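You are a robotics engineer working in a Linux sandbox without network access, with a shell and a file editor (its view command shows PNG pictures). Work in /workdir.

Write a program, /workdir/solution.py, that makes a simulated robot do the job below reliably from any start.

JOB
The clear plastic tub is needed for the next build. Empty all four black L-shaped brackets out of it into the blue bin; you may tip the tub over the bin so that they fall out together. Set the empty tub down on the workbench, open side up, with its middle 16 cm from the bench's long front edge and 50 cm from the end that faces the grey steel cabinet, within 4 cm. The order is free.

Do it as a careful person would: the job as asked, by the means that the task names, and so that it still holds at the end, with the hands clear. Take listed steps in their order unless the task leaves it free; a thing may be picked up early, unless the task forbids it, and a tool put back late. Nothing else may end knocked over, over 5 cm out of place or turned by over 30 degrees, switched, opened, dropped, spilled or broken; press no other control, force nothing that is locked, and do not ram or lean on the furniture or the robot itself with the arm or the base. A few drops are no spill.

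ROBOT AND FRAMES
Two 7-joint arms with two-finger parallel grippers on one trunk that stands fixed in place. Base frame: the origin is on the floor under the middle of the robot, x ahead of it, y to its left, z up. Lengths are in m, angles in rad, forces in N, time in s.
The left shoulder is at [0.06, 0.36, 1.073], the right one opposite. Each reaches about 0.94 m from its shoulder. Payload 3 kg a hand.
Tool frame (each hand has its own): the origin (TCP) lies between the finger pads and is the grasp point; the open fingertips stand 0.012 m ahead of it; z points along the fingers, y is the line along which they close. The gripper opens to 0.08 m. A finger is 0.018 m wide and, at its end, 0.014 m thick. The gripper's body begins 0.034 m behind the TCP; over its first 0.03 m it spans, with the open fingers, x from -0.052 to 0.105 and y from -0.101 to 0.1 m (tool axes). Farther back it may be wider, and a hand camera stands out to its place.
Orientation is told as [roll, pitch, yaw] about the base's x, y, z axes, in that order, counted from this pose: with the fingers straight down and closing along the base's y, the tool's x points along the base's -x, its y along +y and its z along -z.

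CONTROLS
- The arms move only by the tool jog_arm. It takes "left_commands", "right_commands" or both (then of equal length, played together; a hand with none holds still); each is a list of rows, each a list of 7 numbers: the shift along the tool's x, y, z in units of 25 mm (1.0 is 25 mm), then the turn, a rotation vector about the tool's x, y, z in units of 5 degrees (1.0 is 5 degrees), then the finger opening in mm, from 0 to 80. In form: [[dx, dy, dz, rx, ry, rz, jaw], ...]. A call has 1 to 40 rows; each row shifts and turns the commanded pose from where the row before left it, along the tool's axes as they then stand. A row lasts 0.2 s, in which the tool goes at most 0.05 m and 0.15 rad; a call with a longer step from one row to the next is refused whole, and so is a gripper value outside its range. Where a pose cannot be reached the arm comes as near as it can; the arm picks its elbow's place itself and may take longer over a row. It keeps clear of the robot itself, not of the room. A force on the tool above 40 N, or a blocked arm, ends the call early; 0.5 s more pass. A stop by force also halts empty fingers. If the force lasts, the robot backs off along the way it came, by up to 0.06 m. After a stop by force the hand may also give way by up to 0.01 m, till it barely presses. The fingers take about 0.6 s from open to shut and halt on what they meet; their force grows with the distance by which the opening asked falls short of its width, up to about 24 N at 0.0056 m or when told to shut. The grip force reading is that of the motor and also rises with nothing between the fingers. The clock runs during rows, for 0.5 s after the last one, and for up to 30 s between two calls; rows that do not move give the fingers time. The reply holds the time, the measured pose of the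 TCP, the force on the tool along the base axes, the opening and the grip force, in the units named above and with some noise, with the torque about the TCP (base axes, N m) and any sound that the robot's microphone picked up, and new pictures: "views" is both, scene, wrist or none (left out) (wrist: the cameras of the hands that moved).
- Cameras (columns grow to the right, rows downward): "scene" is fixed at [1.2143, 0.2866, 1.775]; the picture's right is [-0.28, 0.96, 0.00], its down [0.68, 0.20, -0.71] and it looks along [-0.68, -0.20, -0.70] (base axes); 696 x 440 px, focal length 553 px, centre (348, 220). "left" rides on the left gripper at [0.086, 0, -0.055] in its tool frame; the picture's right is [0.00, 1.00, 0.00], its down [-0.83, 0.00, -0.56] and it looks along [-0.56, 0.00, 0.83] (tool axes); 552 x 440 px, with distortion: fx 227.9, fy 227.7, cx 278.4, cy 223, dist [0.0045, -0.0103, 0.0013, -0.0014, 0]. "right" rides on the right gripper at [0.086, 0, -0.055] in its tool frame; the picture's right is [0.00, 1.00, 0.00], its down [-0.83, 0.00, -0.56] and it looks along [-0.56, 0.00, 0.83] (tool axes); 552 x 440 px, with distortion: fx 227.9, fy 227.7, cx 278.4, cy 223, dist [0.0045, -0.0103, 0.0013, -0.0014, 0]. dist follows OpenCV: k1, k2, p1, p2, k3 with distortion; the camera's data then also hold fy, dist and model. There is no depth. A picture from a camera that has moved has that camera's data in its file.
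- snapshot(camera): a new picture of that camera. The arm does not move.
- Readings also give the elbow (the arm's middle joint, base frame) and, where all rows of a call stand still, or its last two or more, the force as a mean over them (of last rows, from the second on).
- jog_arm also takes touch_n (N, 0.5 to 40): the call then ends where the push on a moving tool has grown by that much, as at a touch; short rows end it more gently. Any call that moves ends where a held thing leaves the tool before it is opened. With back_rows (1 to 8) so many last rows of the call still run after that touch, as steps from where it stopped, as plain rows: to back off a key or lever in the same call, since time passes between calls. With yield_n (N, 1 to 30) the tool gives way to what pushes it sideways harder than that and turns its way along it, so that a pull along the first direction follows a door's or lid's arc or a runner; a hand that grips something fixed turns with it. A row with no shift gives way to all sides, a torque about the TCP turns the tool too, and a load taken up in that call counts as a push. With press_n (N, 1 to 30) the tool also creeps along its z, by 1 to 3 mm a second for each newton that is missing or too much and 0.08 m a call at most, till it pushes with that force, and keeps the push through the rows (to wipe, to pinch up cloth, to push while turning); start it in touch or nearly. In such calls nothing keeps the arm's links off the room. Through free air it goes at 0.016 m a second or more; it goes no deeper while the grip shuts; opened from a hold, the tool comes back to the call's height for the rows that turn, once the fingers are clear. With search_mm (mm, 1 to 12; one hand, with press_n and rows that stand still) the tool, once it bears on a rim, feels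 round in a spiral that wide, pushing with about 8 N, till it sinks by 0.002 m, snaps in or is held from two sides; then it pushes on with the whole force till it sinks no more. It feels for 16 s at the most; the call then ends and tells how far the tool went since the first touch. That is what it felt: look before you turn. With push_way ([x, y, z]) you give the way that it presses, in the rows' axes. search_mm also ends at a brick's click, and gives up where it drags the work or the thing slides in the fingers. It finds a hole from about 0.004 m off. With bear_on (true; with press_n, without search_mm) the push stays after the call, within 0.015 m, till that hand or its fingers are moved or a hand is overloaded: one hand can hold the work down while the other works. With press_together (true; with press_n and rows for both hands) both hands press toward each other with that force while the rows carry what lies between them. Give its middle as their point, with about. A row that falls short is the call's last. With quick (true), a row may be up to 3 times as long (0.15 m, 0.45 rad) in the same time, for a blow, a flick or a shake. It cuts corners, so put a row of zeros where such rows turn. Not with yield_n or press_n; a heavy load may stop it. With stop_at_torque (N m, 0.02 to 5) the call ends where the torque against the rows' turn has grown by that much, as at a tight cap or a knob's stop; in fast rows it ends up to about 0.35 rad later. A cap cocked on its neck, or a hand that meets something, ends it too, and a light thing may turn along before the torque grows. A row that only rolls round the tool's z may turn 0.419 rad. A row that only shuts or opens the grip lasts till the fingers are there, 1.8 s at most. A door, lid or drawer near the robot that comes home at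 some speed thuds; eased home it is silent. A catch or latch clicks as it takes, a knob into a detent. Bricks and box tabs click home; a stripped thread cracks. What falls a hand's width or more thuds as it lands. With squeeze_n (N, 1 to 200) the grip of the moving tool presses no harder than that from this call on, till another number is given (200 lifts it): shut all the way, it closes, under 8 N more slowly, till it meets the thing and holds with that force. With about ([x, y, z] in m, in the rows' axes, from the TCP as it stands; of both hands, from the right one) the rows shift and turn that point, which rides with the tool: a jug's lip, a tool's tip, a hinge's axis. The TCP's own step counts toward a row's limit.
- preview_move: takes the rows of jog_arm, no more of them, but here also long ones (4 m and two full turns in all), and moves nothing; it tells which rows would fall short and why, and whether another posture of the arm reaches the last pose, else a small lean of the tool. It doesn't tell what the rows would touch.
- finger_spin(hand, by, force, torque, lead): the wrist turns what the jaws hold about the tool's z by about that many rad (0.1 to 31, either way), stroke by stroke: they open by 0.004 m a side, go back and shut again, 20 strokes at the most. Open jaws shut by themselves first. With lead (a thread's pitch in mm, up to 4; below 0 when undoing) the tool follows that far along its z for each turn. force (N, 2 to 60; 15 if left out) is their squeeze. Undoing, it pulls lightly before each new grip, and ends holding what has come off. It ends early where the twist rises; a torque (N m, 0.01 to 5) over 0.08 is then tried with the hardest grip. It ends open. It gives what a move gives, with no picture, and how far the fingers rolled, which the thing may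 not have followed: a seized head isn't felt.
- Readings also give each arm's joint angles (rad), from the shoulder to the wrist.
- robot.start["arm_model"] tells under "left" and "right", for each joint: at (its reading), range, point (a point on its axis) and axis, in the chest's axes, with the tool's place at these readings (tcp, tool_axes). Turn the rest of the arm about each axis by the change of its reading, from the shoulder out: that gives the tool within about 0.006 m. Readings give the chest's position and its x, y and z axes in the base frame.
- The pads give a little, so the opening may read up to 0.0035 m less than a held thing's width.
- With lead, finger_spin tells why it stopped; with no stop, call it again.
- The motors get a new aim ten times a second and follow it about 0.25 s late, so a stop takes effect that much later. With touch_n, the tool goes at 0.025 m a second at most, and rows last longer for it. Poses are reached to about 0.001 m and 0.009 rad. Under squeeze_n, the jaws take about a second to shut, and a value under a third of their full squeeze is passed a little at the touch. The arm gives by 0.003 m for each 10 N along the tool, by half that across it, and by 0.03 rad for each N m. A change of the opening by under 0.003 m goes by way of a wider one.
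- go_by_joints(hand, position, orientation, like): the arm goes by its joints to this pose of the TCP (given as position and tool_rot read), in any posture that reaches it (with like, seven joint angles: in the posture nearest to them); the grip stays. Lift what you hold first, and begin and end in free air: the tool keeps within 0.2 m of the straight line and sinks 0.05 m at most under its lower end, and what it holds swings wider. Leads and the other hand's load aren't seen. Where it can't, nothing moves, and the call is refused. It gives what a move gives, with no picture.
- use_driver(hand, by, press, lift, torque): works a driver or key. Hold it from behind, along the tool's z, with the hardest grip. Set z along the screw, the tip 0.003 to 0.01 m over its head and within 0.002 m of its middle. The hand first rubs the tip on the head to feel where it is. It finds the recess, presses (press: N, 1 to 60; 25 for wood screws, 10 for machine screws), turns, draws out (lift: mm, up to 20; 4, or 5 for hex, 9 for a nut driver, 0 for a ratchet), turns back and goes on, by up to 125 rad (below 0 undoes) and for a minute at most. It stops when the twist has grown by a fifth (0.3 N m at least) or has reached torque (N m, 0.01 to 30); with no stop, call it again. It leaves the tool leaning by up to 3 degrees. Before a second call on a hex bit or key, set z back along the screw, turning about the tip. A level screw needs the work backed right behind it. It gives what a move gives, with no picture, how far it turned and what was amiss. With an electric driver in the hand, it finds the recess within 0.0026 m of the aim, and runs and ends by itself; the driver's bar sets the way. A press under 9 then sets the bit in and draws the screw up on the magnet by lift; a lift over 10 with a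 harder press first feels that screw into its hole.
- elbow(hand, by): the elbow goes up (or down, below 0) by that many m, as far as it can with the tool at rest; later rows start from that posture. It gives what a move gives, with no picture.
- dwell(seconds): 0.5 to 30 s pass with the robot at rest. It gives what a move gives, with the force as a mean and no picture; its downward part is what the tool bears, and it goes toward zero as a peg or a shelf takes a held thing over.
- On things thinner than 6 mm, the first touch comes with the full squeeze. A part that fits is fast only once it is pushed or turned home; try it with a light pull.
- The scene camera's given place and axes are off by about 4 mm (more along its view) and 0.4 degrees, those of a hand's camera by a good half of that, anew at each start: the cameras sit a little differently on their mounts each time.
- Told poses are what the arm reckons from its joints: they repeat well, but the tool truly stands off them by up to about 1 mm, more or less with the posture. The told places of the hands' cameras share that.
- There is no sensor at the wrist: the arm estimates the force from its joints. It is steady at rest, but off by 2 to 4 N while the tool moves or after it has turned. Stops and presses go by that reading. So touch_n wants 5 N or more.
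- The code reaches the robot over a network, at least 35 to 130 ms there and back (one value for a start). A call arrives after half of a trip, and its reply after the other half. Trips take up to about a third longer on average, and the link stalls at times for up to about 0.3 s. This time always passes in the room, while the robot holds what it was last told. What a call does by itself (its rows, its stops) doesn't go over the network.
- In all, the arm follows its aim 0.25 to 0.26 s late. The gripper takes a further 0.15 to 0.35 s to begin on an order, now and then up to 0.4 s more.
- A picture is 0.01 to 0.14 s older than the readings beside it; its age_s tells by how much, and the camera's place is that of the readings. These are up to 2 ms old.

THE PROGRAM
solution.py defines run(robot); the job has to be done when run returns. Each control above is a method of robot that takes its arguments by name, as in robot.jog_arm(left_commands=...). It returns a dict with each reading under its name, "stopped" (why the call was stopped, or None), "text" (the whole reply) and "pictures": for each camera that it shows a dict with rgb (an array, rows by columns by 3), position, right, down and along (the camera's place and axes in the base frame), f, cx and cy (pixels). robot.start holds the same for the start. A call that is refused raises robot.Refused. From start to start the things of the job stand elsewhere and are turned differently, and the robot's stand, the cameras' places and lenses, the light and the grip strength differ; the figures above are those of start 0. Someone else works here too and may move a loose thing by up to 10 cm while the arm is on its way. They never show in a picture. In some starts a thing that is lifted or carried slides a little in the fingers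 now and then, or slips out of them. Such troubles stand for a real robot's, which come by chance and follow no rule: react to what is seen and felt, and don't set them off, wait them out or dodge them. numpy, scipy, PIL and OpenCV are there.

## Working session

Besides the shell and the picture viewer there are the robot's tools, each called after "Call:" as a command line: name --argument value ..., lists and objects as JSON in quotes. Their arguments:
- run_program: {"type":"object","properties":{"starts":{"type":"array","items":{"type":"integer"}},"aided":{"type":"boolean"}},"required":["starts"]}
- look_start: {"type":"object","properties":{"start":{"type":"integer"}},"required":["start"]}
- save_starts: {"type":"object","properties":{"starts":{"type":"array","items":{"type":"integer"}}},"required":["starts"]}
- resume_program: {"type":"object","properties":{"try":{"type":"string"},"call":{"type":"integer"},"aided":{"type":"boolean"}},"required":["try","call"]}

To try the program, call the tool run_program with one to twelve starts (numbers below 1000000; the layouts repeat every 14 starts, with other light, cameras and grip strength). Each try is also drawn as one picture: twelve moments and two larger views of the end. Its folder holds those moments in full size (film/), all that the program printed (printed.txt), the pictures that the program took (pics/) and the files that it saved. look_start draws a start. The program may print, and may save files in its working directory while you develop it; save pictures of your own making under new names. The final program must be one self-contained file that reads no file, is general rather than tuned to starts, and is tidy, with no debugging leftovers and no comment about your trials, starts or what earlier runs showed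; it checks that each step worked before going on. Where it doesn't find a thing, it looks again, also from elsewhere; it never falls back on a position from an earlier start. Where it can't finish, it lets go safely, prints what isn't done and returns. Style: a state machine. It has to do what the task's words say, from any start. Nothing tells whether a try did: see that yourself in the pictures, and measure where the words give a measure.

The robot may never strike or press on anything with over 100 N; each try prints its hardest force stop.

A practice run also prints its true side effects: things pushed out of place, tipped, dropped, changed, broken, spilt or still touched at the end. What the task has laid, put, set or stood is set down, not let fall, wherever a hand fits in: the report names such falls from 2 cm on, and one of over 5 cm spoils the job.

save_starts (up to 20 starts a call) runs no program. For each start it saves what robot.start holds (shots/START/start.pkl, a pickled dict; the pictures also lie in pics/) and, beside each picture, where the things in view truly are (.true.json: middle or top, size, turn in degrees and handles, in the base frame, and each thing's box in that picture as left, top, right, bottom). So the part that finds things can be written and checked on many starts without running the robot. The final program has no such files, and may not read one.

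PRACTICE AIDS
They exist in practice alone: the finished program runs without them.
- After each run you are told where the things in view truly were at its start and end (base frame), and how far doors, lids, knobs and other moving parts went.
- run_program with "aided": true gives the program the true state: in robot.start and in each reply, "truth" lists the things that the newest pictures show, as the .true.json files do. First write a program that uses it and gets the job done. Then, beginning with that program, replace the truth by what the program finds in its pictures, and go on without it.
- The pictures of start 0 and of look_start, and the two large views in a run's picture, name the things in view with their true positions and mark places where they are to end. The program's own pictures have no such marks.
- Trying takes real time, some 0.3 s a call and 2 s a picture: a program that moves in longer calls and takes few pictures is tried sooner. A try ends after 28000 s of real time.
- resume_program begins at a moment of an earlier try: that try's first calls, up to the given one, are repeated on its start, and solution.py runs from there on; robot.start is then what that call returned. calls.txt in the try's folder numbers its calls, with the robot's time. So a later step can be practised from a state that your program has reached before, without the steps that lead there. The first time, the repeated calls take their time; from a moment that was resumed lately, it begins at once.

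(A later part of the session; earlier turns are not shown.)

```bash
cd /workdir/dev; ls -la; cat p1_geometry.py; cat p2_planning.py
```

```text
total 96
drwxr-xr-x 2 agent agent  4096 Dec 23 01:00 .
drwxr-xr-x 8 agent agent  4096 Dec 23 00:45 ..
-rw-r--r-- 1 agent agent  7193 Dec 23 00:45 aided.py
-rw-r--r-- 1 agent agent   811 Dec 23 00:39 chk.py
-rw-r--r-- 1 agent agent   212 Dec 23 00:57 data.py
-rw-r--r-- 1 agent agent  1105 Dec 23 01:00 ev1.py
-rw-r--r-- 1 agent agent  3479 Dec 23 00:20 exp1.py
-rw-r--r-- 1 agent agent  2178 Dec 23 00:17 explore1.py
-rw-r--r-- 1 agent agent  3405 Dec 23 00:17 kin.py
-rw-r--r-- 1 agent agent  1270 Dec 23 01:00 load.py
-rw-r--r-- 1 agent agent   432 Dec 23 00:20 mont.py
-rw-r--r-- 1 agent agent  7184 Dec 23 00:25 p1_geometry.py
-rw-r--r-- 1 agent agent 10886 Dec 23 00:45 p2_planning.py
-rw-r--r-- 1 agent agent 12890 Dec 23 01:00 p3_vision.py
-rw-r--r-- 1 agent agent  2630 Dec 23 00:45 p4_machine.py
-rw-r--r-- 1 agent agent   539 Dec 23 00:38 show.py
-rw-r--r-- 1 agent agent   285 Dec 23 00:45 summ.sh
import cv2
import numpy as np
from scipy import ndimage, optimize
from scipy.spatial.transform import Rotation

# Known things, in m. A box's frame lies in the middle of its underside, x along its length.
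BENCH_Z = 0.90
TUB = np.array([0.200, 0.145, 0.052])
TUB_DRAFT = np.radians(5.5)
BIN = np.array([0.235, 0.150, 0.125])       # +x is the end with the low wall
BIN_LOW_WALL = 0.065
GOAL_FROM_FRONT, GOAL_FROM_END = 0.16, 0.50
WORK_DEPTH = 0.29                           # the bench's front strip; tools lie behind it

SIDES = ("left", "right")
DOWN = np.diag([-1.0, 1.0, -1.0])
HOVER = 0.16
PINCH_DEPTH = 0.018
JAW_WALL = 36


# ---------------------------------------------------------------- geometry

def rot(axis, angle):
    return Rotation.from_rotvec(np.asarray(axis, float) * angle).as_matrix()


def rot_x(a):
    c, s = np.cos(a), np.sin(a)
    return np.array([[1, 0, 0], [0, c, -s], [0, s, c]])


def rot_y(a):
    c, s = np.cos(a), np.sin(a)
    return np.array([[c, 0, s], [0, 1, 0], [-s, 0, c]])


def rot_z(a):
    c, s = np.cos(a), np.sin(a)
    return np.array([[c, -s, 0], [s, c, 0], [0, 0, 1]])


def rotvec(R):
    return Rotation.from_matrix(R).as_rotvec()


def frame(R, p):
    T = np.eye(4)
    T[:3, :3], T[:3, 3] = R, p
    return T


def on_bench(x, y, yaw):
    return frame(rot_z(yaw), [x, y, BENCH_Z])


def inv(T):
    return np.linalg.inv(T)


def apply(T, points):
    """Points (n, 3) moved by one pose or by a stack of poses."""
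    return np.asarray(points) @ np.swapaxes(T[..., :3, :3], -1, -2) + T[..., None, :3, 3]


def raised(T, height):
    return frame(T[:3, :3], T[:3, 3] + [0, 0, height])


def wrap(angle, period=2 * np.pi):
    return (angle + period / 2) % period - period / 2


def heading(v):
    return np.arctan2(v[1], v[0])


def outline(length, width, z, n):
    """4 n points round a level rectangle."""
    c = np.array([[1, 1], [-1, 1], [-1, -1], [1, -1], [1, 1]]) * [length / 2, width / 2]
    xy = np.vstack([np.linspace(a, b, n, endpoint=False) for a, b in zip(c, c[1:])])
    return np.column_stack([xy, np.full(len(xy), z)])


def box_distance(T, size, points):
    """Distance of points from a solid box; negative inside."""
    d = np.abs((points - T[:3, 3]) @ T[:3, :3] - [0, 0, size[2] / 2]) - np.asarray(size) / 2
    return np.linalg.norm(np.maximum(d, 0), axis=-1) + np.minimum(d.max(axis=-1), 0)


def blend(A, B, n, yaw=0.0):
    """n poses from A to B, of whose turn `yaw` is made about the vertical."""
    s = np.arange(1, n + 1)[:, None] / n
    rest = rotvec(A[:3, :3].T @ rot_z(-yaw) @ B[:3, :3])
    path = np.tile(np.eye(4), (n, 1, 1))
    path[:, :3, :3] = (Rotation.from_rotvec(s * [0, 0, yaw]).as_matrix() @ A[:3, :3]
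                       @ Rotation.from_rotvec(s * rest).as_matrix())
    path[:, :3, 3] = A[:3, 3] + s * (B[:3, 3] - A[:3, 3])
    return path


def resample(start, path, step, turn):
    """The path from `start` on, cut so that no step exceeds `step` (m) or `turn` (rad)."""
    poses = []
    for T in path:
        size = max(np.linalg.norm(T[:3, 3] - start[:3, 3]) / step,
                   np.linalg.norm(rotvec(start[:3, :3].T @ T[:3, :3])) / turn)
        poses.extend(blend(start, T, max(1, int(np.ceil(size)))))
        start = T
    return poses


def rows_along(start, path, jaw):
    rows = []
    for T in path:
        D = inv(start) @ T
        rows.append([float(v) for v in (*(D[:3, 3] / 0.025), *(np.degrees(rotvec(D[:3, :3])) / 5), jaw)])
        start = T
    return rows


TUB_FLOOR = TUB[:2] - 2 * TUB[2] * np.tan(TUB_DRAFT)
TUB_POINTS = np.vstack([outline(*TUB, 16), outline(*TUB_FLOOR, 0, 16)])

# Balls (x, y, z, radius; tool frame) that enclose the hand, its camera and the wrist.
HAND = np.array([[0, y, -0.064, 0.033] for y in np.linspace(-0.075, 0.075, 7)]
                + [[-0.03, 0, -0.06, 0.03], [0.085, 0, -0.065, 0.035], [0.05, 0, -0.09, 0.035],
                   [0, 0.035, -0.025, 0.015], [0, -0.035, -0.025, 0.015], [0, 0, -0.12, 0.055],
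                   [0, 0, -0.17, 0.075], [0, 0, -0.22, 0.07], [0, 0, -0.26, 0.06]])
FOREARM_RADIUS = 0.075


class Chain:
    """Kinematics of one arm, for many postures at once."""

    def __init__(self, start, side):
        model = start["arm_model"][side]
        C = np.array(start["chest axes"], float).T
        chest = np.array(start["chest position"], float)
        self.at, self.range = np.array(model["at"]), np.array(model["range"])
        self.point = np.array(model["point"]) @ C.T + chest
        self.axis = np.array(model["axis"]) @ C.T
        self.axis /= np.linalg.norm(self.axis, axis=1)[:, None]
        self.cross = np.array([np.cross(np.eye(3), a) for a in self.axis])
        tool_axes = Rotation.from_matrix(C @ np.array(model["tool_axes"]).T).as_matrix()
        self.tool = frame(tool_axes, C @ model["tcp"] + chest)
        self.shoulder = self.point[1]
        self.roll_sign = -np.sign(self.axis[6] @ tool_axes[:, 2])

    def forward(self, q):
        R, t = np.tile(np.eye(3), (len(q), 1, 1)), np.zeros((len(q), 3))
        points, axes = np.empty((2, len(q), 7, 3))
        for j, K in enumerate(self.cross):
            points[:, j], axes[:, j] = R @ self.point[j] + t, R @ self.axis[j]
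            d = (q[:, j] - self.at[j])[:, None, None]
            R = R @ (np.eye(3) + np.sin(d) * K + (1 - np.cos(d)) * (K @ K))
            t = points[:, j] - R @ self.point[j]
        return R @ self.tool[:3, :3], R @ self.tool[:3, 3] + t, points, axes

    def solve(self, q, poses, steps=5):
        """Postures near q that reach the poses, their errors and their joints' places."""
        low, high = self.range[:, 0] + 0.03, self.range[:, 1] - 0.03
        for k in range(steps + 1):
            R, p, points, axes = self.forward(q)
            D = poses[:, :3, :3] @ R.transpose(0, 2, 1)
            error = np.hstack([poses[:, :3, 3] - p, 0.3 * Rotation.from_matrix(D).as_rotvec()])
            if k == steps:
                return q, np.linalg.norm(error, axis=1), points
            Jt = np.concatenate([np.cross(axes, p[:, None] - points), 0.3 * axes], axis=2)
            outward = (Jt @ error[..., None])[..., 0] * (q - (low + high) / 2) > 0
            weight = np.where(outward, np.clip(np.minimum(q - low, high - q) / 0.4, 0.01, 1), 1.0)
            W = Jt * weight[..., None]
            dq = (W @ np.linalg.solve(Jt.transpose(0, 2, 1) @ W + 1e-4 * np.eye(6), error[..., None]))[..., 0]
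            dq *= np.minimum(1, 0.3 / (np.abs(dq).max(axis=1) + 1e-9))[:, None]
            q = np.clip(q + dq, low, high)

    def swing(self, q, A, B, n=14):
        """A path between two about upright poses that turns the way the wrist has room for."""
        yaw = heading(B[:3, 1]) - heading(A[:3, 1])
        carried = heading(B[:3, 3] - self.shoulder) - heading(A[:3, 3] - self.shoulder)
        to_middle = carried + self.roll_sign * (self.range[6].mean() - q[6])
        return blend(A, B, n, to_middle + wrap(yaw - to_middle))

    def spare_reach(self, poses):
        """Rough reach to spare (m) at about upright poses."""
        flange = poses[..., :3, 3] - 0.207 * poses[..., :3, 2]
        return 0.80 - np.linalg.norm(flange - self.shoulder, axis=-1)


# ---------------------------------------------------------------- planning

class World:
    """What is known of the bench and the things on it."""

    def __init__(self):
        self.bench = None       # at the front corner by the cabinet; x to the back, y along the edge
        self.bin = None
        self.tub = None
        self.in_the_way = np.empty((0, 3))

    @property
    def goal(self):
        return apply(self.bench, [[GOAL_FROM_FRONT, GOAL_FROM_END, 0]])[0]

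    def depth(self, points):
        """How far points lie behind the bench's front edge."""
        return (points - self.bench[:3, 3]) @ self.bench[:3, 0]

    def clearance(self, centres, radii):
        """Least gap between balls (..., n, 3) and the bin, the bench and the tools on it."""
        height, depth = centres[..., 2] - BENCH_Z, self.depth(centres)
        gaps = [box_distance(self.bin, BIN, centres), np.maximum(height, -depth),
                np.maximum(height - 0.05, WORK_DEPTH + 0.02 - depth),
                np.maximum(height - 0.15, WORK_DEPTH + 0.14 - depth)]
        return (np.min(gaps, axis=0) - radii).min(axis=-1)

    def hand_clearance(self, poses):
        return self.clearance(apply(poses, HAND[:, :3]), HAND[:, 3])

    def gap_to_bin_walls(self, poses):
        """Least gap between the bin's walls and a tub at each of the poses."""
        local = apply(inv(self.bin) @ poses, TUB_POINTS)
        out = np.abs(local[..., :2]) - BIN[:2] / 2
        beside = np.linalg.norm(np.maximum(out, 0), axis=-1) - np.minimum(out.max(axis=-1), 0)
        return np.hypot(beside, np.maximum(local[..., 2] - BIN[2], 0)).min(axis=-1)

    def room_for_tub(self, poses):
        """Least gap round a tub that stands at each of the poses."""
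        rim = apply(poses, outline(*TUB, 8))
        depth = self.depth(rim)
        room = np.minimum(box_distance(self.bin, BIN, rim), WORK_DEPTH + 0.02 - depth).min(axis=-1)
        room = np.minimum(room, depth.min(axis=-1) + 0.03)
        if len(self.in_the_way):
            room = np.minimum(room, box_distance(np.eye(4), TUB, apply(inv(poses), self.in_the_way)).min(axis=-1))
        return room


def rate_paths(chain, q, paths, world):
    """Follows paths (n, k, 4, 4) from posture q: the least margin of each and its last posture.

    A margin of 1 is ample; below 0 the path is out of reach or collides."""
    q = np.broadcast_to(q, (len(paths), 7))
    margin = np.minimum(1.0, (world.hand_clearance(paths).min(axis=1) - 0.005) / 0.03)
    for k in range(paths.shape[1]):
        q, error, joints = chain.solve(q, paths[:, k])
        forearm = joints[:, 4:5] + np.linspace(0, 0.8, 5)[:, None] * (joints[:, 3:4] - joints[:, 4:5])
        joint_room = np.minimum(q - chain.range[:, 0], chain.range[:, 1] - q).min(axis=1)
        stretch = np.linalg.norm(joints[:, 4] - chain.shoulder, axis=1)
        margin = np.min([margin, (world.clearance(forearm, FOREARM_RADIUS) - 0.01) / 0.04,
                         (joint_room - 0.06) / 0.3, (0.716 - stretch) / 0.03, (0.003 - error) / 0.001], axis=0)
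    return margin, q


def wall_pinches(offsets=(0.0,)):
    """Tool poses in the tub's frame that pinch one of its walls from above."""
    pinches = []
    for wall in range(4):
        out = TUB[wall % 2] / 2 - 0.0015 - PINCH_DEPTH * np.tan(TUB_DRAFT)
        for offset in offsets:
            for flip in (1, -1):
                R = rot_z(wall * np.pi / 2)
                pinches.append(frame(R @ rot_y(TUB_DRAFT) @ rot_z(flip * np.pi / 2) @ DOWN,
                                     R @ [out, offset, TUB[2] - PINCH_DEPTH]))
    return np.array(pinches)


def reach_down(chain, q, start, target):
    """From `start` to above `target` and down to it."""
    above = raised(target, HOVER)
    return np.concatenate([chain.swing(q, start, above), blend(above, target, 4)])


TIP_ANGLES = np.radians(np.arange(0, 126, 7.8))
SAFE_TILT = TIP_ANGLES[8]
TIP_DIP = 0.04


def tipping(chain, world, pinch, lean, way, shift):
    """Tool poses that tip the held tub over a far corner, and how deep that corner dips into the bin.

    The tub's low side lies `lean` off the direction away from the hand; it tips toward the heading
    `way`, its lip `shift` along the bin from the middle."""
    away = np.round(heading(-pinch[:3, 3]) / (np.pi / 2)) * np.pi / 2
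    low = away + lean
    lip = np.array([np.sign(np.cos(low)) * TUB[0] / 2, np.sign(np.sin(low)) * TUB[1] / 2, TUB[2]])
    forward = world.bin[:3, :3].T @ [np.cos(way), np.sin(way), 0]
    aim = apply(world.bin, [[shift - 0.01 - 0.015 * forward[0], 0.012 * forward[1], 0]])[0]
    tubs = np.tile(np.eye(4), (len(TIP_ANGLES), 1, 1))
    tubs[:, :3, :3] = [rot_z(way) @ rot_y(a) @ rot_z(-low) for a in TIP_ANGLES]
    tubs[:, :3, 3] = aim - tubs[:, :3, :3] @ lip
    tubs[:, 2, 3] += BIN[2] - apply(tubs, TUB_POINTS)[..., 2].min(axis=1) + BENCH_Z

    # Nothing leaves the tub below the safe tilt: till then it may be where the arm reaches with ease.
    early = np.clip((SAFE_TILT - TIP_ANGLES) / np.radians(45), 0, 1)[:, None]
    tubs[:, :2, 3] += early * (world.bin[:2, 3] - tubs[0, :2, 3])
    inward = chain.shoulder[:2] - tubs[:, :2, 3]
    inward /= np.linalg.norm(inward, axis=1)[:, None]
    tubs[:, :2, 3] += inward * np.clip(0.06 - chain.spare_reach(tubs @ pinch)[:, None], 0, 0.14 * early)

    # From then on the corner sinks into the bin, as far as tub and hand stay clear of its walls.
    local = apply(inv(world.bin) @ tubs, TUB_POINTS)
    inset = (BIN[:2] / 2 - np.abs(local[..., :2])).min(axis=-1)
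    late = np.clip((TIP_ANGLES - SAFE_TILT) / np.radians(20), 0, 1)[:, None]
    dip = np.clip((inset - 0.022) * 4, 0, late * (TIP_DIP + 0.02))
    lift = (BIN[2] + 0.02 - dip - local[..., 2]).max(axis=1)
    balls = apply(inv(world.bin) @ tubs @ pinch, HAND[:, :3])
    beside = np.linalg.norm(np.maximum(np.abs(balls[..., :2]) - BIN[:2] / 2, 0), axis=-1)
    keep = HAND[:, 3] + 0.025
    floor = np.where(beside < keep, BIN[2] + np.sqrt(np.maximum(keep ** 2 - beside ** 2, 0)), keep + 0.02)
    tubs[:, 2, 3] += np.maximum(lift, (floor - balls[..., 2]).max(axis=1))
    lip_height = apply(tubs, [lip])[:, 0, 2] - BENCH_Z
    leaving = (TIP_ANGLES > np.radians(80)) & (TIP_ANGLES < np.radians(112))
    return tubs @ pinch, BIN[2] - lip_height[leaving].mean()


def plan_pours(chain, q, start, pinch, world):
    """Ways (score, path to the bin, tipping path) to empty the held tub, the best first."""
    radial = heading(world.bin[:3, 3] - chain.shoulder)
    nearer = -np.sign(np.cos(heading(world.bin[:3, 0]) - radial))
    options = []
    for sign in (1, -1):
        for lean in np.radians([30, 45, 58]):
            for way in np.radians(np.arange(75, 151, 15)):
                for shift in (0.0, 0.035 * nearer):
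                    tip, dip = tipping(chain, world, pinch, sign * lean, radial + sign * way, shift)
                    merit = dip / TIP_DIP - abs(lean - np.pi / 4) - 8 * abs(shift)
                    options.append((merit, chain.swing(q, start, tip[0]), tip))
    paths = np.array([np.concatenate(o[1:]) for o in options])
    margins, _ = rate_paths(chain, q, paths, world)
    clear = world.gap_to_bin_walls(paths @ inv(pinch)).min(axis=1) > 0.012
    plans = [(merit + 1.5 * m, carry, tip) for m, ok, (merit, carry, tip) in zip(margins, clear, options)
             if m > 0 and ok]
    return sorted(plans, key=lambda plan: -plan[0])


def plan_places(chain, q, start, pinch, world, helper):
    """Ways (score, tub pose, path) to stand the held tub on its goal, else where the helper reaches it."""
    yaws = np.radians(np.arange(0, 360, 15))

    def feasible(tubs, merit, most):
        tools = tubs @ pinch
        merit = merit + np.minimum(world.room_for_tub(tubs) / 0.04, 1)
        usable = ((world.room_for_tub(tubs) > 0.012) & (chain.spare_reach(tools) > 0)
                  & (world.hand_clearance(tools) > 0.008) & np.isfinite(merit))
        merit = merit + np.minimum(chain.spare_reach(tools) / 0.05, 1) + np.minimum(world.hand_clearance(tools) / 0.03, 1)
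        best = [i for i in np.argsort(-merit) if usable[i]][:most]
        if not best:
            return []
        paths = np.array([reach_down(chain, q, start, tools[i]) for i in best])
        margins, ends = rate_paths(chain, q, paths, world)
        plans = [(merit[i] + m - 0.1 * abs(end[6] - q[6]), tubs[i], path)
                 for i, m, end, path in zip(best, margins, ends, paths) if m > 0]
        return sorted(plans, key=lambda plan: -plan[0])

    for miss in (0.0, 0.012, 0.025):
        if miss and chain.spare_reach(frame(DOWN, world.goal)) < 0:
            break
        spots = [world.goal[:2] + miss * np.array([np.cos(a), np.sin(a)]) for a in (yaws[::3] if miss else [0])]
        tubs = np.array([on_bench(*spot, yaw) for spot in spots for yaw in yaws])
        plans = feasible(tubs, np.zeros(len(tubs)), 60)
        if plans:
            return plans

    middle = (inv(world.bench) @ world.bin)[1, 3]
    spots = apply(world.bench, [[x, middle + y, 0] for x in np.arange(0.07, 0.21, 0.015)
                                for y in np.arange(-0.3, 0.301, 0.015)])
    tubs = np.array([on_bench(x, y, yaw) for x, y, _ in spots for yaw in yaws])
    tubs = tubs[(chain.spare_reach(tubs @ pinch) > 0)]
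    tubs = tubs[world.room_for_tub(tubs) > 0.012]
    if not len(tubs):
        return []
    takes = tubs[:, None] @ wall_pinches()
    ease = np.minimum(helper.spare_reach(takes) / 0.05, (world.hand_clearance(takes) - 0.005) / 0.03).max(axis=1)
    return feasible(tubs, np.where(ease > 0.2, 2 * np.minimum(ease, 1), -np.inf), 150)


CAMERA_IN_TOOL = np.array([0.086, 0.0, -0.055])


def viewpoint(eye, target, yaw=None):
    """The tool pose with its camera at `eye` and the target in the clear part of the picture."""
    d = np.asarray(target, float) - eye
    yaw = heading(d) if yaw is None else yaw
    slant = np.arctan2(d[0] * np.cos(yaw) + d[1] * np.sin(yaw), -d[2])
    R = rot_z(yaw) @ rot_y(np.radians(22) - slant) @ DOWN
    return frame(R, eye - R @ CAMERA_IN_TOOL)


def plan_looks(chain, q, start, world, spot, height=0.33):
    """Paths to poses from which the hand's camera looks steeply down on a spot, the best first."""
    inward = np.append(chain.shoulder[:2] - spot[:2], 0)
    inward /= np.linalg.norm(inward)
    options = []
    for back in (0.0, 0.04, 0.08, 0.13, 0.19):
        for yaw in np.radians(np.arange(0, 360, 30)):
            eye = spot + back * inward + [-0.04 * np.cos(yaw), -0.04 * np.sin(yaw), height]
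            options.append((back, chain.swing(q, start, viewpoint(eye, spot, yaw), 10)))
    margins, ends = rate_paths(chain, q, np.array([path for _, path in options]), world)
    plans = [(m - 12 * back - 0.25 * abs(end[6] - q[6]), path)
             for m, end, (back, path) in zip(margins, ends, options) if m > 0]
    return sorted(plans, key=lambda plan: -plan[0])
```

```bash
cd /workdir/dev; cat p3_vision.py; cat p4_machine.py
```

```text
# ---------------------------------------------------------------- vision

class View:
    """A picture with its camera.

    `warm` is 1 on the wood, about 0.5 on wood behind the clear tub, 0 on grey and below 0 on the bin.
    `light` is the brightness, 1 on the wood. `clear` is 0 where the camera's own hand is in the way."""

    def __init__(self, picture, tool=None, jaw=0.08):
        self.eye = np.array(picture["position"], float)
        self.axes = np.array([picture[k] for k in ("right", "down", "along")], float)
        self.f = np.array([picture["f"], picture.get("fy", picture["f"])])
        self.centre = np.array([picture["cx"], picture["cy"]]) - 0.5
        self.dist = picture.get("dist", np.zeros(5))
        rgb = cv2.GaussianBlur(picture["rgb"].astype(np.float32), (0, 0), 0.8)
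        self.clear = np.ones(rgb.shape[:2], np.float32)
        if tool is not None:
            for s in (1, -1):
                finger = [[x, s * (jaw / 2 + y), z] for x in (-0.014, 0.014)
                          for y, z in ((-0.004, 0.015), (0.019, 0.015), (-0.004, -0.02), (0.004, -0.04), (0.042, -0.04))]
                self.clear[self.cover(apply(tool, finger))] = 0
            self.clear[int(0.87 * len(rgb)):] = 0
        tint = np.log((rgb[..., 0] + 10) / (rgb[..., 2] + 10))
        seen = tint[self.clear > 0]
        neutral = seen[np.abs(seen) < 0.18]
        tint -= np.median(neutral) if len(neutral) > 2000 else 0
        light = rgb.sum(axis=2)
        lit = (self.clear > 0) & (light >= np.percentile(light, 30))
        wood = lit & (tint >= min(0.7 * np.percentile(tint[lit], 98), tint[lit].max()))
        self.warm = tint / max(np.median(tint[wood]), 0.3)
        self.light = light / np.median(light[wood])

    def project(self, points):
        c = (np.asarray(points) - self.eye) @ self.axes.T
        xy = c[..., :2] / np.maximum(c[..., 2:], 1e-4)
        x, y = xy[..., 0], xy[..., 1]
        r2 = np.minimum(x * x + y * y, 3.0)
        k1, k2, p1, p2, k3 = self.dist
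        bend = np.stack([2 * p1 * x * y + p2 * (r2 + 2 * x * x), p1 * (r2 + 2 * y * y) + 2 * p2 * x * y], axis=-1)
        xy = xy * (1 + r2 * (k1 + r2 * (k2 + r2 * k3)))[..., None] + np.clip(bend, -0.05, 0.05)
        return np.clip(xy * self.f + self.centre, -5000, 5000)

    def sample(self, points, *layers):
        """The layers' values where the points show; 0 outside the picture."""
        pixels = np.moveaxis(self.project(points)[..., ::-1], -1, 0)
        return [ndimage.map_coordinates(layer, pixels, order=1) for layer in layers]

    def cover(self, points):
        """Mask of the pixels within the outline of the points."""
        mask = np.zeros(self.clear.shape, np.uint8)
        cv2.fillConvexPoly(mask, cv2.convexHull(np.round(self.project(points)).astype(np.int32)), 1)
        return mask > 0


class Shape:
    """A box with sloping sides, and the test by which its outline shows in a picture."""

    def __init__(self, top, foot, height, contrast):
        self.contrast = contrast
        low, high = outline(*foot, 0, 1), outline(*top, height, 1)
        self.corners = np.vstack([low, high])
        after = [1, 2, 3, 0]
        walls = np.cross(low[after] - low, high - low)
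        walls /= np.linalg.norm(walls, axis=1)[:, None]
        up = np.array([0, 0, 1.0])
        edges = [e for i, j in enumerate(after) for e in ((high[i], high[j], walls[i], up, 22),
                                                          (low[i], low[j], walls[i], -up, 22),
                                                          (low[j], high[j], walls[i], walls[j], 4))]
        rows = [(a + s * (b - a), (b - a) / np.linalg.norm(b - a), n1, n2)
                for a, b, n1, n2, count in edges for s in np.linspace(0.08, 0.92, count)]
        self.points, self.along, self.face1, self.face2 = map(np.array, zip(*rows))

    def silhouette(self, T, view):
        """Points on the outline as the view sees it, and the way outward from each."""
        ray = self.points - apply(inv(T), [view.eye])
        on = ((ray * self.face1).sum(axis=1) < 0) != ((ray * self.face2).sum(axis=1) < 0)
        out = np.cross(ray[on], self.along[on])
        out *= (np.sign((out * (self.face1 + self.face2)[on]).sum(axis=1)) / np.linalg.norm(out, axis=1))[:, None]
        return apply(T, self.points[on]), out @ T[:3, :3].T

    def measure(self, T, view, reach):
        """For each outline point: place, way outward, offset (m) of the edge found, its pixel size,
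        whether an edge was found and whether one should show there."""
        points, out = self.silhouette(T, view)
        pixel = np.maximum((points - view.eye) @ view.axes[2], 0.01) / view.f[0]
        offsets = np.linspace(-1, 1, 41) * np.maximum(reach, 3 * pixel)[:, None]
        gap = np.maximum(2 * pixel, reach / 20)[:, None]
        inner, outer = (view.sample(points[:, None] + (offsets + s * gap)[..., None] * out[:, None],
                                    view.warm, view.light, view.clear) for s in (-1, 1))
        strength, shows = self.contrast(inner, outer)
        shows &= (inner[2] > 0.99) & (outer[2] > 0.99)
        strength = np.where(shows, strength, 0) * (1 - 0.3 * np.linspace(-1, 1, 41) ** 2)
        peak = strength.argmax(axis=1)[:, None]
        near = np.abs(offsets - np.take_along_axis(offsets, peak, 1)) <= gap
        weight = near * np.maximum(strength - 0.6 * strength.max(axis=1, keepdims=True), 0) + 1e-9
        offset = (weight * offsets).sum(axis=1) / weight.sum(axis=1)
        return points, out, offset, pixel, strength.max(axis=1) > 0, shows[:, 30]

    def fit(self, T, views, freedom, reaches=(0.025, 0.02, 0.012, 0.006, 0.003, 0.003)):
        """The pose near T whose outline suits the views, its support and its share of agreement.

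        `freedom` holds the motions (shift, turn about T's origin) allowed, each of its likely size."""
        origin, start, amount = T[:3, 3].copy(), T, np.zeros(len(freedom))
        for reach in reaches:
            points, out, offset, pixel, found, _ = map(np.concatenate, zip(*(self.measure(T, v, reach) for v in views)))
            J = np.hstack([out, np.cross(points - origin, out)]) @ freedom.T
            noise = np.hypot(pixel, 0.001)
            step = np.zeros(len(freedom))
            for spread in (reach, reach / 2, reach / 4, reach / 4):
                weight = found / (1 + ((offset - J @ step) / np.maximum(spread, 1.5 * noise)) ** 2) ** 2 / (3 * noise) ** 2
                step = np.linalg.solve(J.T @ (J * weight[:, None]) + np.eye(len(step)), J.T @ (weight * offset) - amount)
            amount += step
            motion = amount @ freedom
            R = rot(motion[3:], 1)
            T = frame(R @ start[:3, :3], origin + motion[:3])
        return (T, *self.agreement(T, views))

    def agreement(self, T, views):
        """How many outline points show their edge, and what share that is of those that should."""
        _, _, offset, pixel, found, due = map(np.concatenate, zip(*(self.measure(T, v, 0.005) for v in views)))
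        hits = found & (np.abs(offset) < np.maximum(0.0035, 1.6 * pixel))
        return int(hits.sum()), hits.sum() / max((hits | due).sum(), 1)


def clear_on_wood(inner, outer):
    step = outer[0] - inner[0]
    good = (step > 0.15) & (inner[0] > 0.08) & (inner[1] > 0.5)
    return np.where(good, np.sqrt(np.abs(step)), 0), (outer[0] > 0.62) & (outer[1] > 0.4) & (inner[0] > -0.2)


def blue_on_anything(inner, outer):
    step = np.clip(outer[0], -1, 0.6) - np.clip(inner[0], -1, 0.6)
    good = (step > 0.45) & (inner[0] < -0.15) & (outer[0] > -0.35)
    return np.where(good, np.sqrt(np.abs(step)), 0), np.ones(step.shape, bool)


TUB_SHAPE = Shape(TUB[:2], TUB_FLOOR, TUB[2], clear_on_wood)
BIN_SHAPE = Shape(BIN[:2], BIN[:2] - 0.008, BIN[2], blue_on_anything)
SLIDING = np.array([[0.03, 0, 0, 0, 0, 0], [0, 0.03, 0, 0, 0, 0], [0, 0, 0, 0, 0, 0.3]])
CELL = 0.004


def level_grid(z, cell=CELL):
    """Points of a level plane before the robot; rows go along x, columns along y."""
    x, y = np.meshgrid(np.arange(0.3, 1.15, cell), np.arange(-1.1, 0.9, cell), indexing="ij")
    return np.stack([x, y, np.full_like(x, z)], axis=-1)


def fit_line(u, v):
    """Slope and offset of the line v(u) that most points lie on, and how many do."""
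    best = np.zeros(len(u), bool)
    for slope in np.linspace(-0.2, 0.2, 41):
        rest = v - slope * u
        close = np.abs(rest[:, None] - rest) < 0.004
        best = max(best, close[close.sum(axis=1).argmax()], key=np.sum)
    return (*np.polyfit(u[best], v[best], 1), best.sum())


def find_bench(view):
    """The frame of the bench's front corner at the cabinet's end (the robot's right), or None."""
    cell = 0.002
    grid = level_grid(BENCH_Z, cell)
    warm, light, clear = view.sample(grid, view.warm, view.light, view.clear)
    labels, count = ndimage.label(ndimage.binary_opening((warm > 0.5) & (light > 0.3) & (clear > 0.99), iterations=2))
    if not count:
        return None
    wood = labels == 1 + np.bincount(labels.ravel())[1:].argmax()
    edges = []
    for axis in (0, 1):
        top, seen, place = (np.moveaxis(a, axis, 0) for a in (wood, clear > 0.99, grid))
        first, line = top.argmax(axis=0), np.arange(top.shape[1])
        true_edge = (first > 6) & seen[first - 6, line]
        points = place[first, line][true_edge]
        if len(points) < 60:
            return None
        edges.append(fit_line(points[:, 1 - axis], points[:, axis] - cell / 2))
    (a, x0, front_count), (b, y0, end_count) = edges
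    if front_count < 90 or end_count < 50 or abs(a + b) > 0.06:
        return None
    x = (x0 + a * y0) / (1 - a * b)
    return on_bench(x, y0 + b * x, -np.arctan(a))


def box_candidates(grid, evidence, size, count):
    """The likeliest (x, y, yaw) for a rectangle that has positive evidence in it and negative round it."""
    span = np.arange(-45, 46) * CELL
    u, v = np.meshgrid(span, span, indexing="ij")
    yaws = np.radians(np.arange(0, 180, 7.5))
    scores = []
    for yaw in yaws:
        out = np.maximum(np.abs(u * np.cos(yaw) + v * np.sin(yaw)) - size[0] / 2,
                         np.abs(v * np.cos(yaw) - u * np.sin(yaw)) - size[1] / 2)
        inside, ring = out < 0, (out > 0.012) & (out < 0.04)
        kernel = inside / inside.sum() - ring / ring.sum()
        scores.append(cv2.filter2D(evidence.astype(np.float32), -1, kernel.astype(np.float32)))
    scores = np.array(scores)
    found = []
    for _ in range(count):
        k, i, j = np.unravel_index(scores.argmax(), scores.shape)
        found.append((*grid[i, j, :2], yaws[k]))
        similar = np.abs(wrap(yaws - yaws[k], np.pi)) < 0.4
        scores[similar, max(i - 8, 0):i + 9, max(j - 8, 0):j + 9] = -np.inf
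    return found


def mean_evidence(grid, views, judge):
    total, count = np.zeros((2, *grid.shape[:2]))
    for view in views:
        warm, light, clear = view.sample(grid, view.warm, view.light, view.clear)
        total += (clear > 0.99) * judge(warm, light)
        count += clear > 0.99
    return total / np.maximum(count, 1)


def find_bin(views, last=None):
    """The bin's pose, or None."""
    if last is not None:
        T, support, share = BIN_SHAPE.fit(last, views, SLIDING, (0.012, 0.006, 0.003))
        if support >= 40 and share > 0.55:
            return T
    grid = level_grid(BENCH_Z + BIN[2] / 2)
    evidence = mean_evidence(grid, views, lambda warm, light: np.where((warm < -0.5) & (light > 0.12), 1, -1))
    fits = [BIN_SHAPE.fit(on_bench(*c), views, SLIDING, (0.04, 0.03, 0.02, 0.012, 0.006, 0.003))
            for c in box_candidates(grid, evidence, BIN, 6)]
    T, support, share = max(fits, key=lambda fit: fit[1])
    if support < 40 or share < 0.45:
        return None

    # The low end is the one that is not blue all over: it has the gap and the label.
    face = np.array([[BIN[0] / 2, y, z] for y in np.linspace(-0.045, 0.045, 9) for z in np.linspace(0.03, 0.11, 9)])
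    turned = T @ frame(rot_z(np.pi), np.zeros(3))
    gaps = [sum(((warm > 0.1) & (clear > 0.99)).sum() for warm, clear in
                (v.sample(apply(end, face), v.warm, v.clear) for v in views)) for end in (T, turned)]
    return T if gaps[0] >= gaps[1] else turned


def find_tub(views, last=None):
    """The pose of the tub as it stands on the bench, or None."""
    if last is not None:
        T, support, share = TUB_SHAPE.fit(last, views, SLIDING)
        if support >= 45 and share > 0.8:
            return T
    grid = level_grid(BENCH_Z + TUB[2] / 2)
    evidence = mean_evidence(grid, views, lambda warm, light: (light > 0.45) * (
        1.0 * ((warm > 0.2) & (warm < 0.75)) - (warm > 0.82)))
    fits = [TUB_SHAPE.fit(on_bench(*c), views, SLIDING) for c in box_candidates(grid, evidence, TUB, 8)]
    T, support, share = max(fits, key=lambda fit: fit[1] * fit[2])
    return T if support >= 36 and share > 0.7 else None


# ---------------------------------------------------------------- the robot

class Trouble(Exception):
    """A step did not go as planned."""


class Arms:
    """The robot's controls in terms of tool poses, and its newest readings."""

    def __init__(self, robot):
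        self.robot, self.reading = robot, robot.start
        self.chain = {side: Chain(robot.start, side) for side in SIDES}
        self.jaw = dict.fromkeys(SIDES, 80)

    def pose(self, side):
        R = Rotation.from_euler("xyz", self.reading[side + "_tool_rot"]).as_matrix()
        return frame(R @ DOWN, self.reading[side + "_position"])

    def joints(self, side):
        return np.array(self.reading[side + "_joint angles"], float)

    def width(self, side):
        return self.reading[side + "_grip_width"]

    def can_follow(self, side, path):
        path = list(path)[::-1][::int(np.ceil(len(path) / 40))][::-1]
        rows = rows_along(self.pose(side), path, self.jaw[side])
        try:
            return "fall short" not in self.robot.preview_move(**{side + "_commands": rows})["text"]
        except self.robot.Refused:
            return False

    def follow(self, side, path, step=0.035, turn=0.12, **options):
        """Moves along the path; returns why it was stopped, or None."""
        poses = resample(self.pose(side), path, step, turn)
        for i in range(0, len(poses), 40):
            rows = rows_along(self.pose(side), poses[i:i + 40], self.jaw[side])
            self.reading = self.robot.jog_arm(**{side + "_commands": rows}, **options)
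            if self.reading["stopped"]:
                return self.reading["stopped"]
        return None

    def move(self, side, path, **options):
        """Moves along the path and makes sure that its end was reached."""
        stopped = self.follow(side, path, **options)
        miss = np.linalg.norm(self.pose(side)[:3, 3] - path[-1][:3, 3])
        if stopped or miss > 0.012:
            raise Trouble(f"the {side} hand did not arrive: {stopped or 'out of reach'}")

    def travel(self, side, target, **options):
        self.move(side, self.chain[side].swing(self.joints(side), self.pose(side), target, 8), **options)

    def grip(self, side, jaw):
        self.jaw[side] = jaw
        self.reading = self.robot.jog_arm(**{side + "_commands": [[0, 0, 0, 0, 0, 0, jaw]] * 2})

    def picture(self, camera):
        return self.robot.snapshot(camera=camera)["pictures"][camera]


def other(side):
    return SIDES[side == "left"]


REST = {side: viewpoint(np.array([0.46, 0.56 * s, 1.42]), [0.66, 0.26 * s, BENCH_Z])
        for side, s in zip(SIDES, (1, -1))}
```

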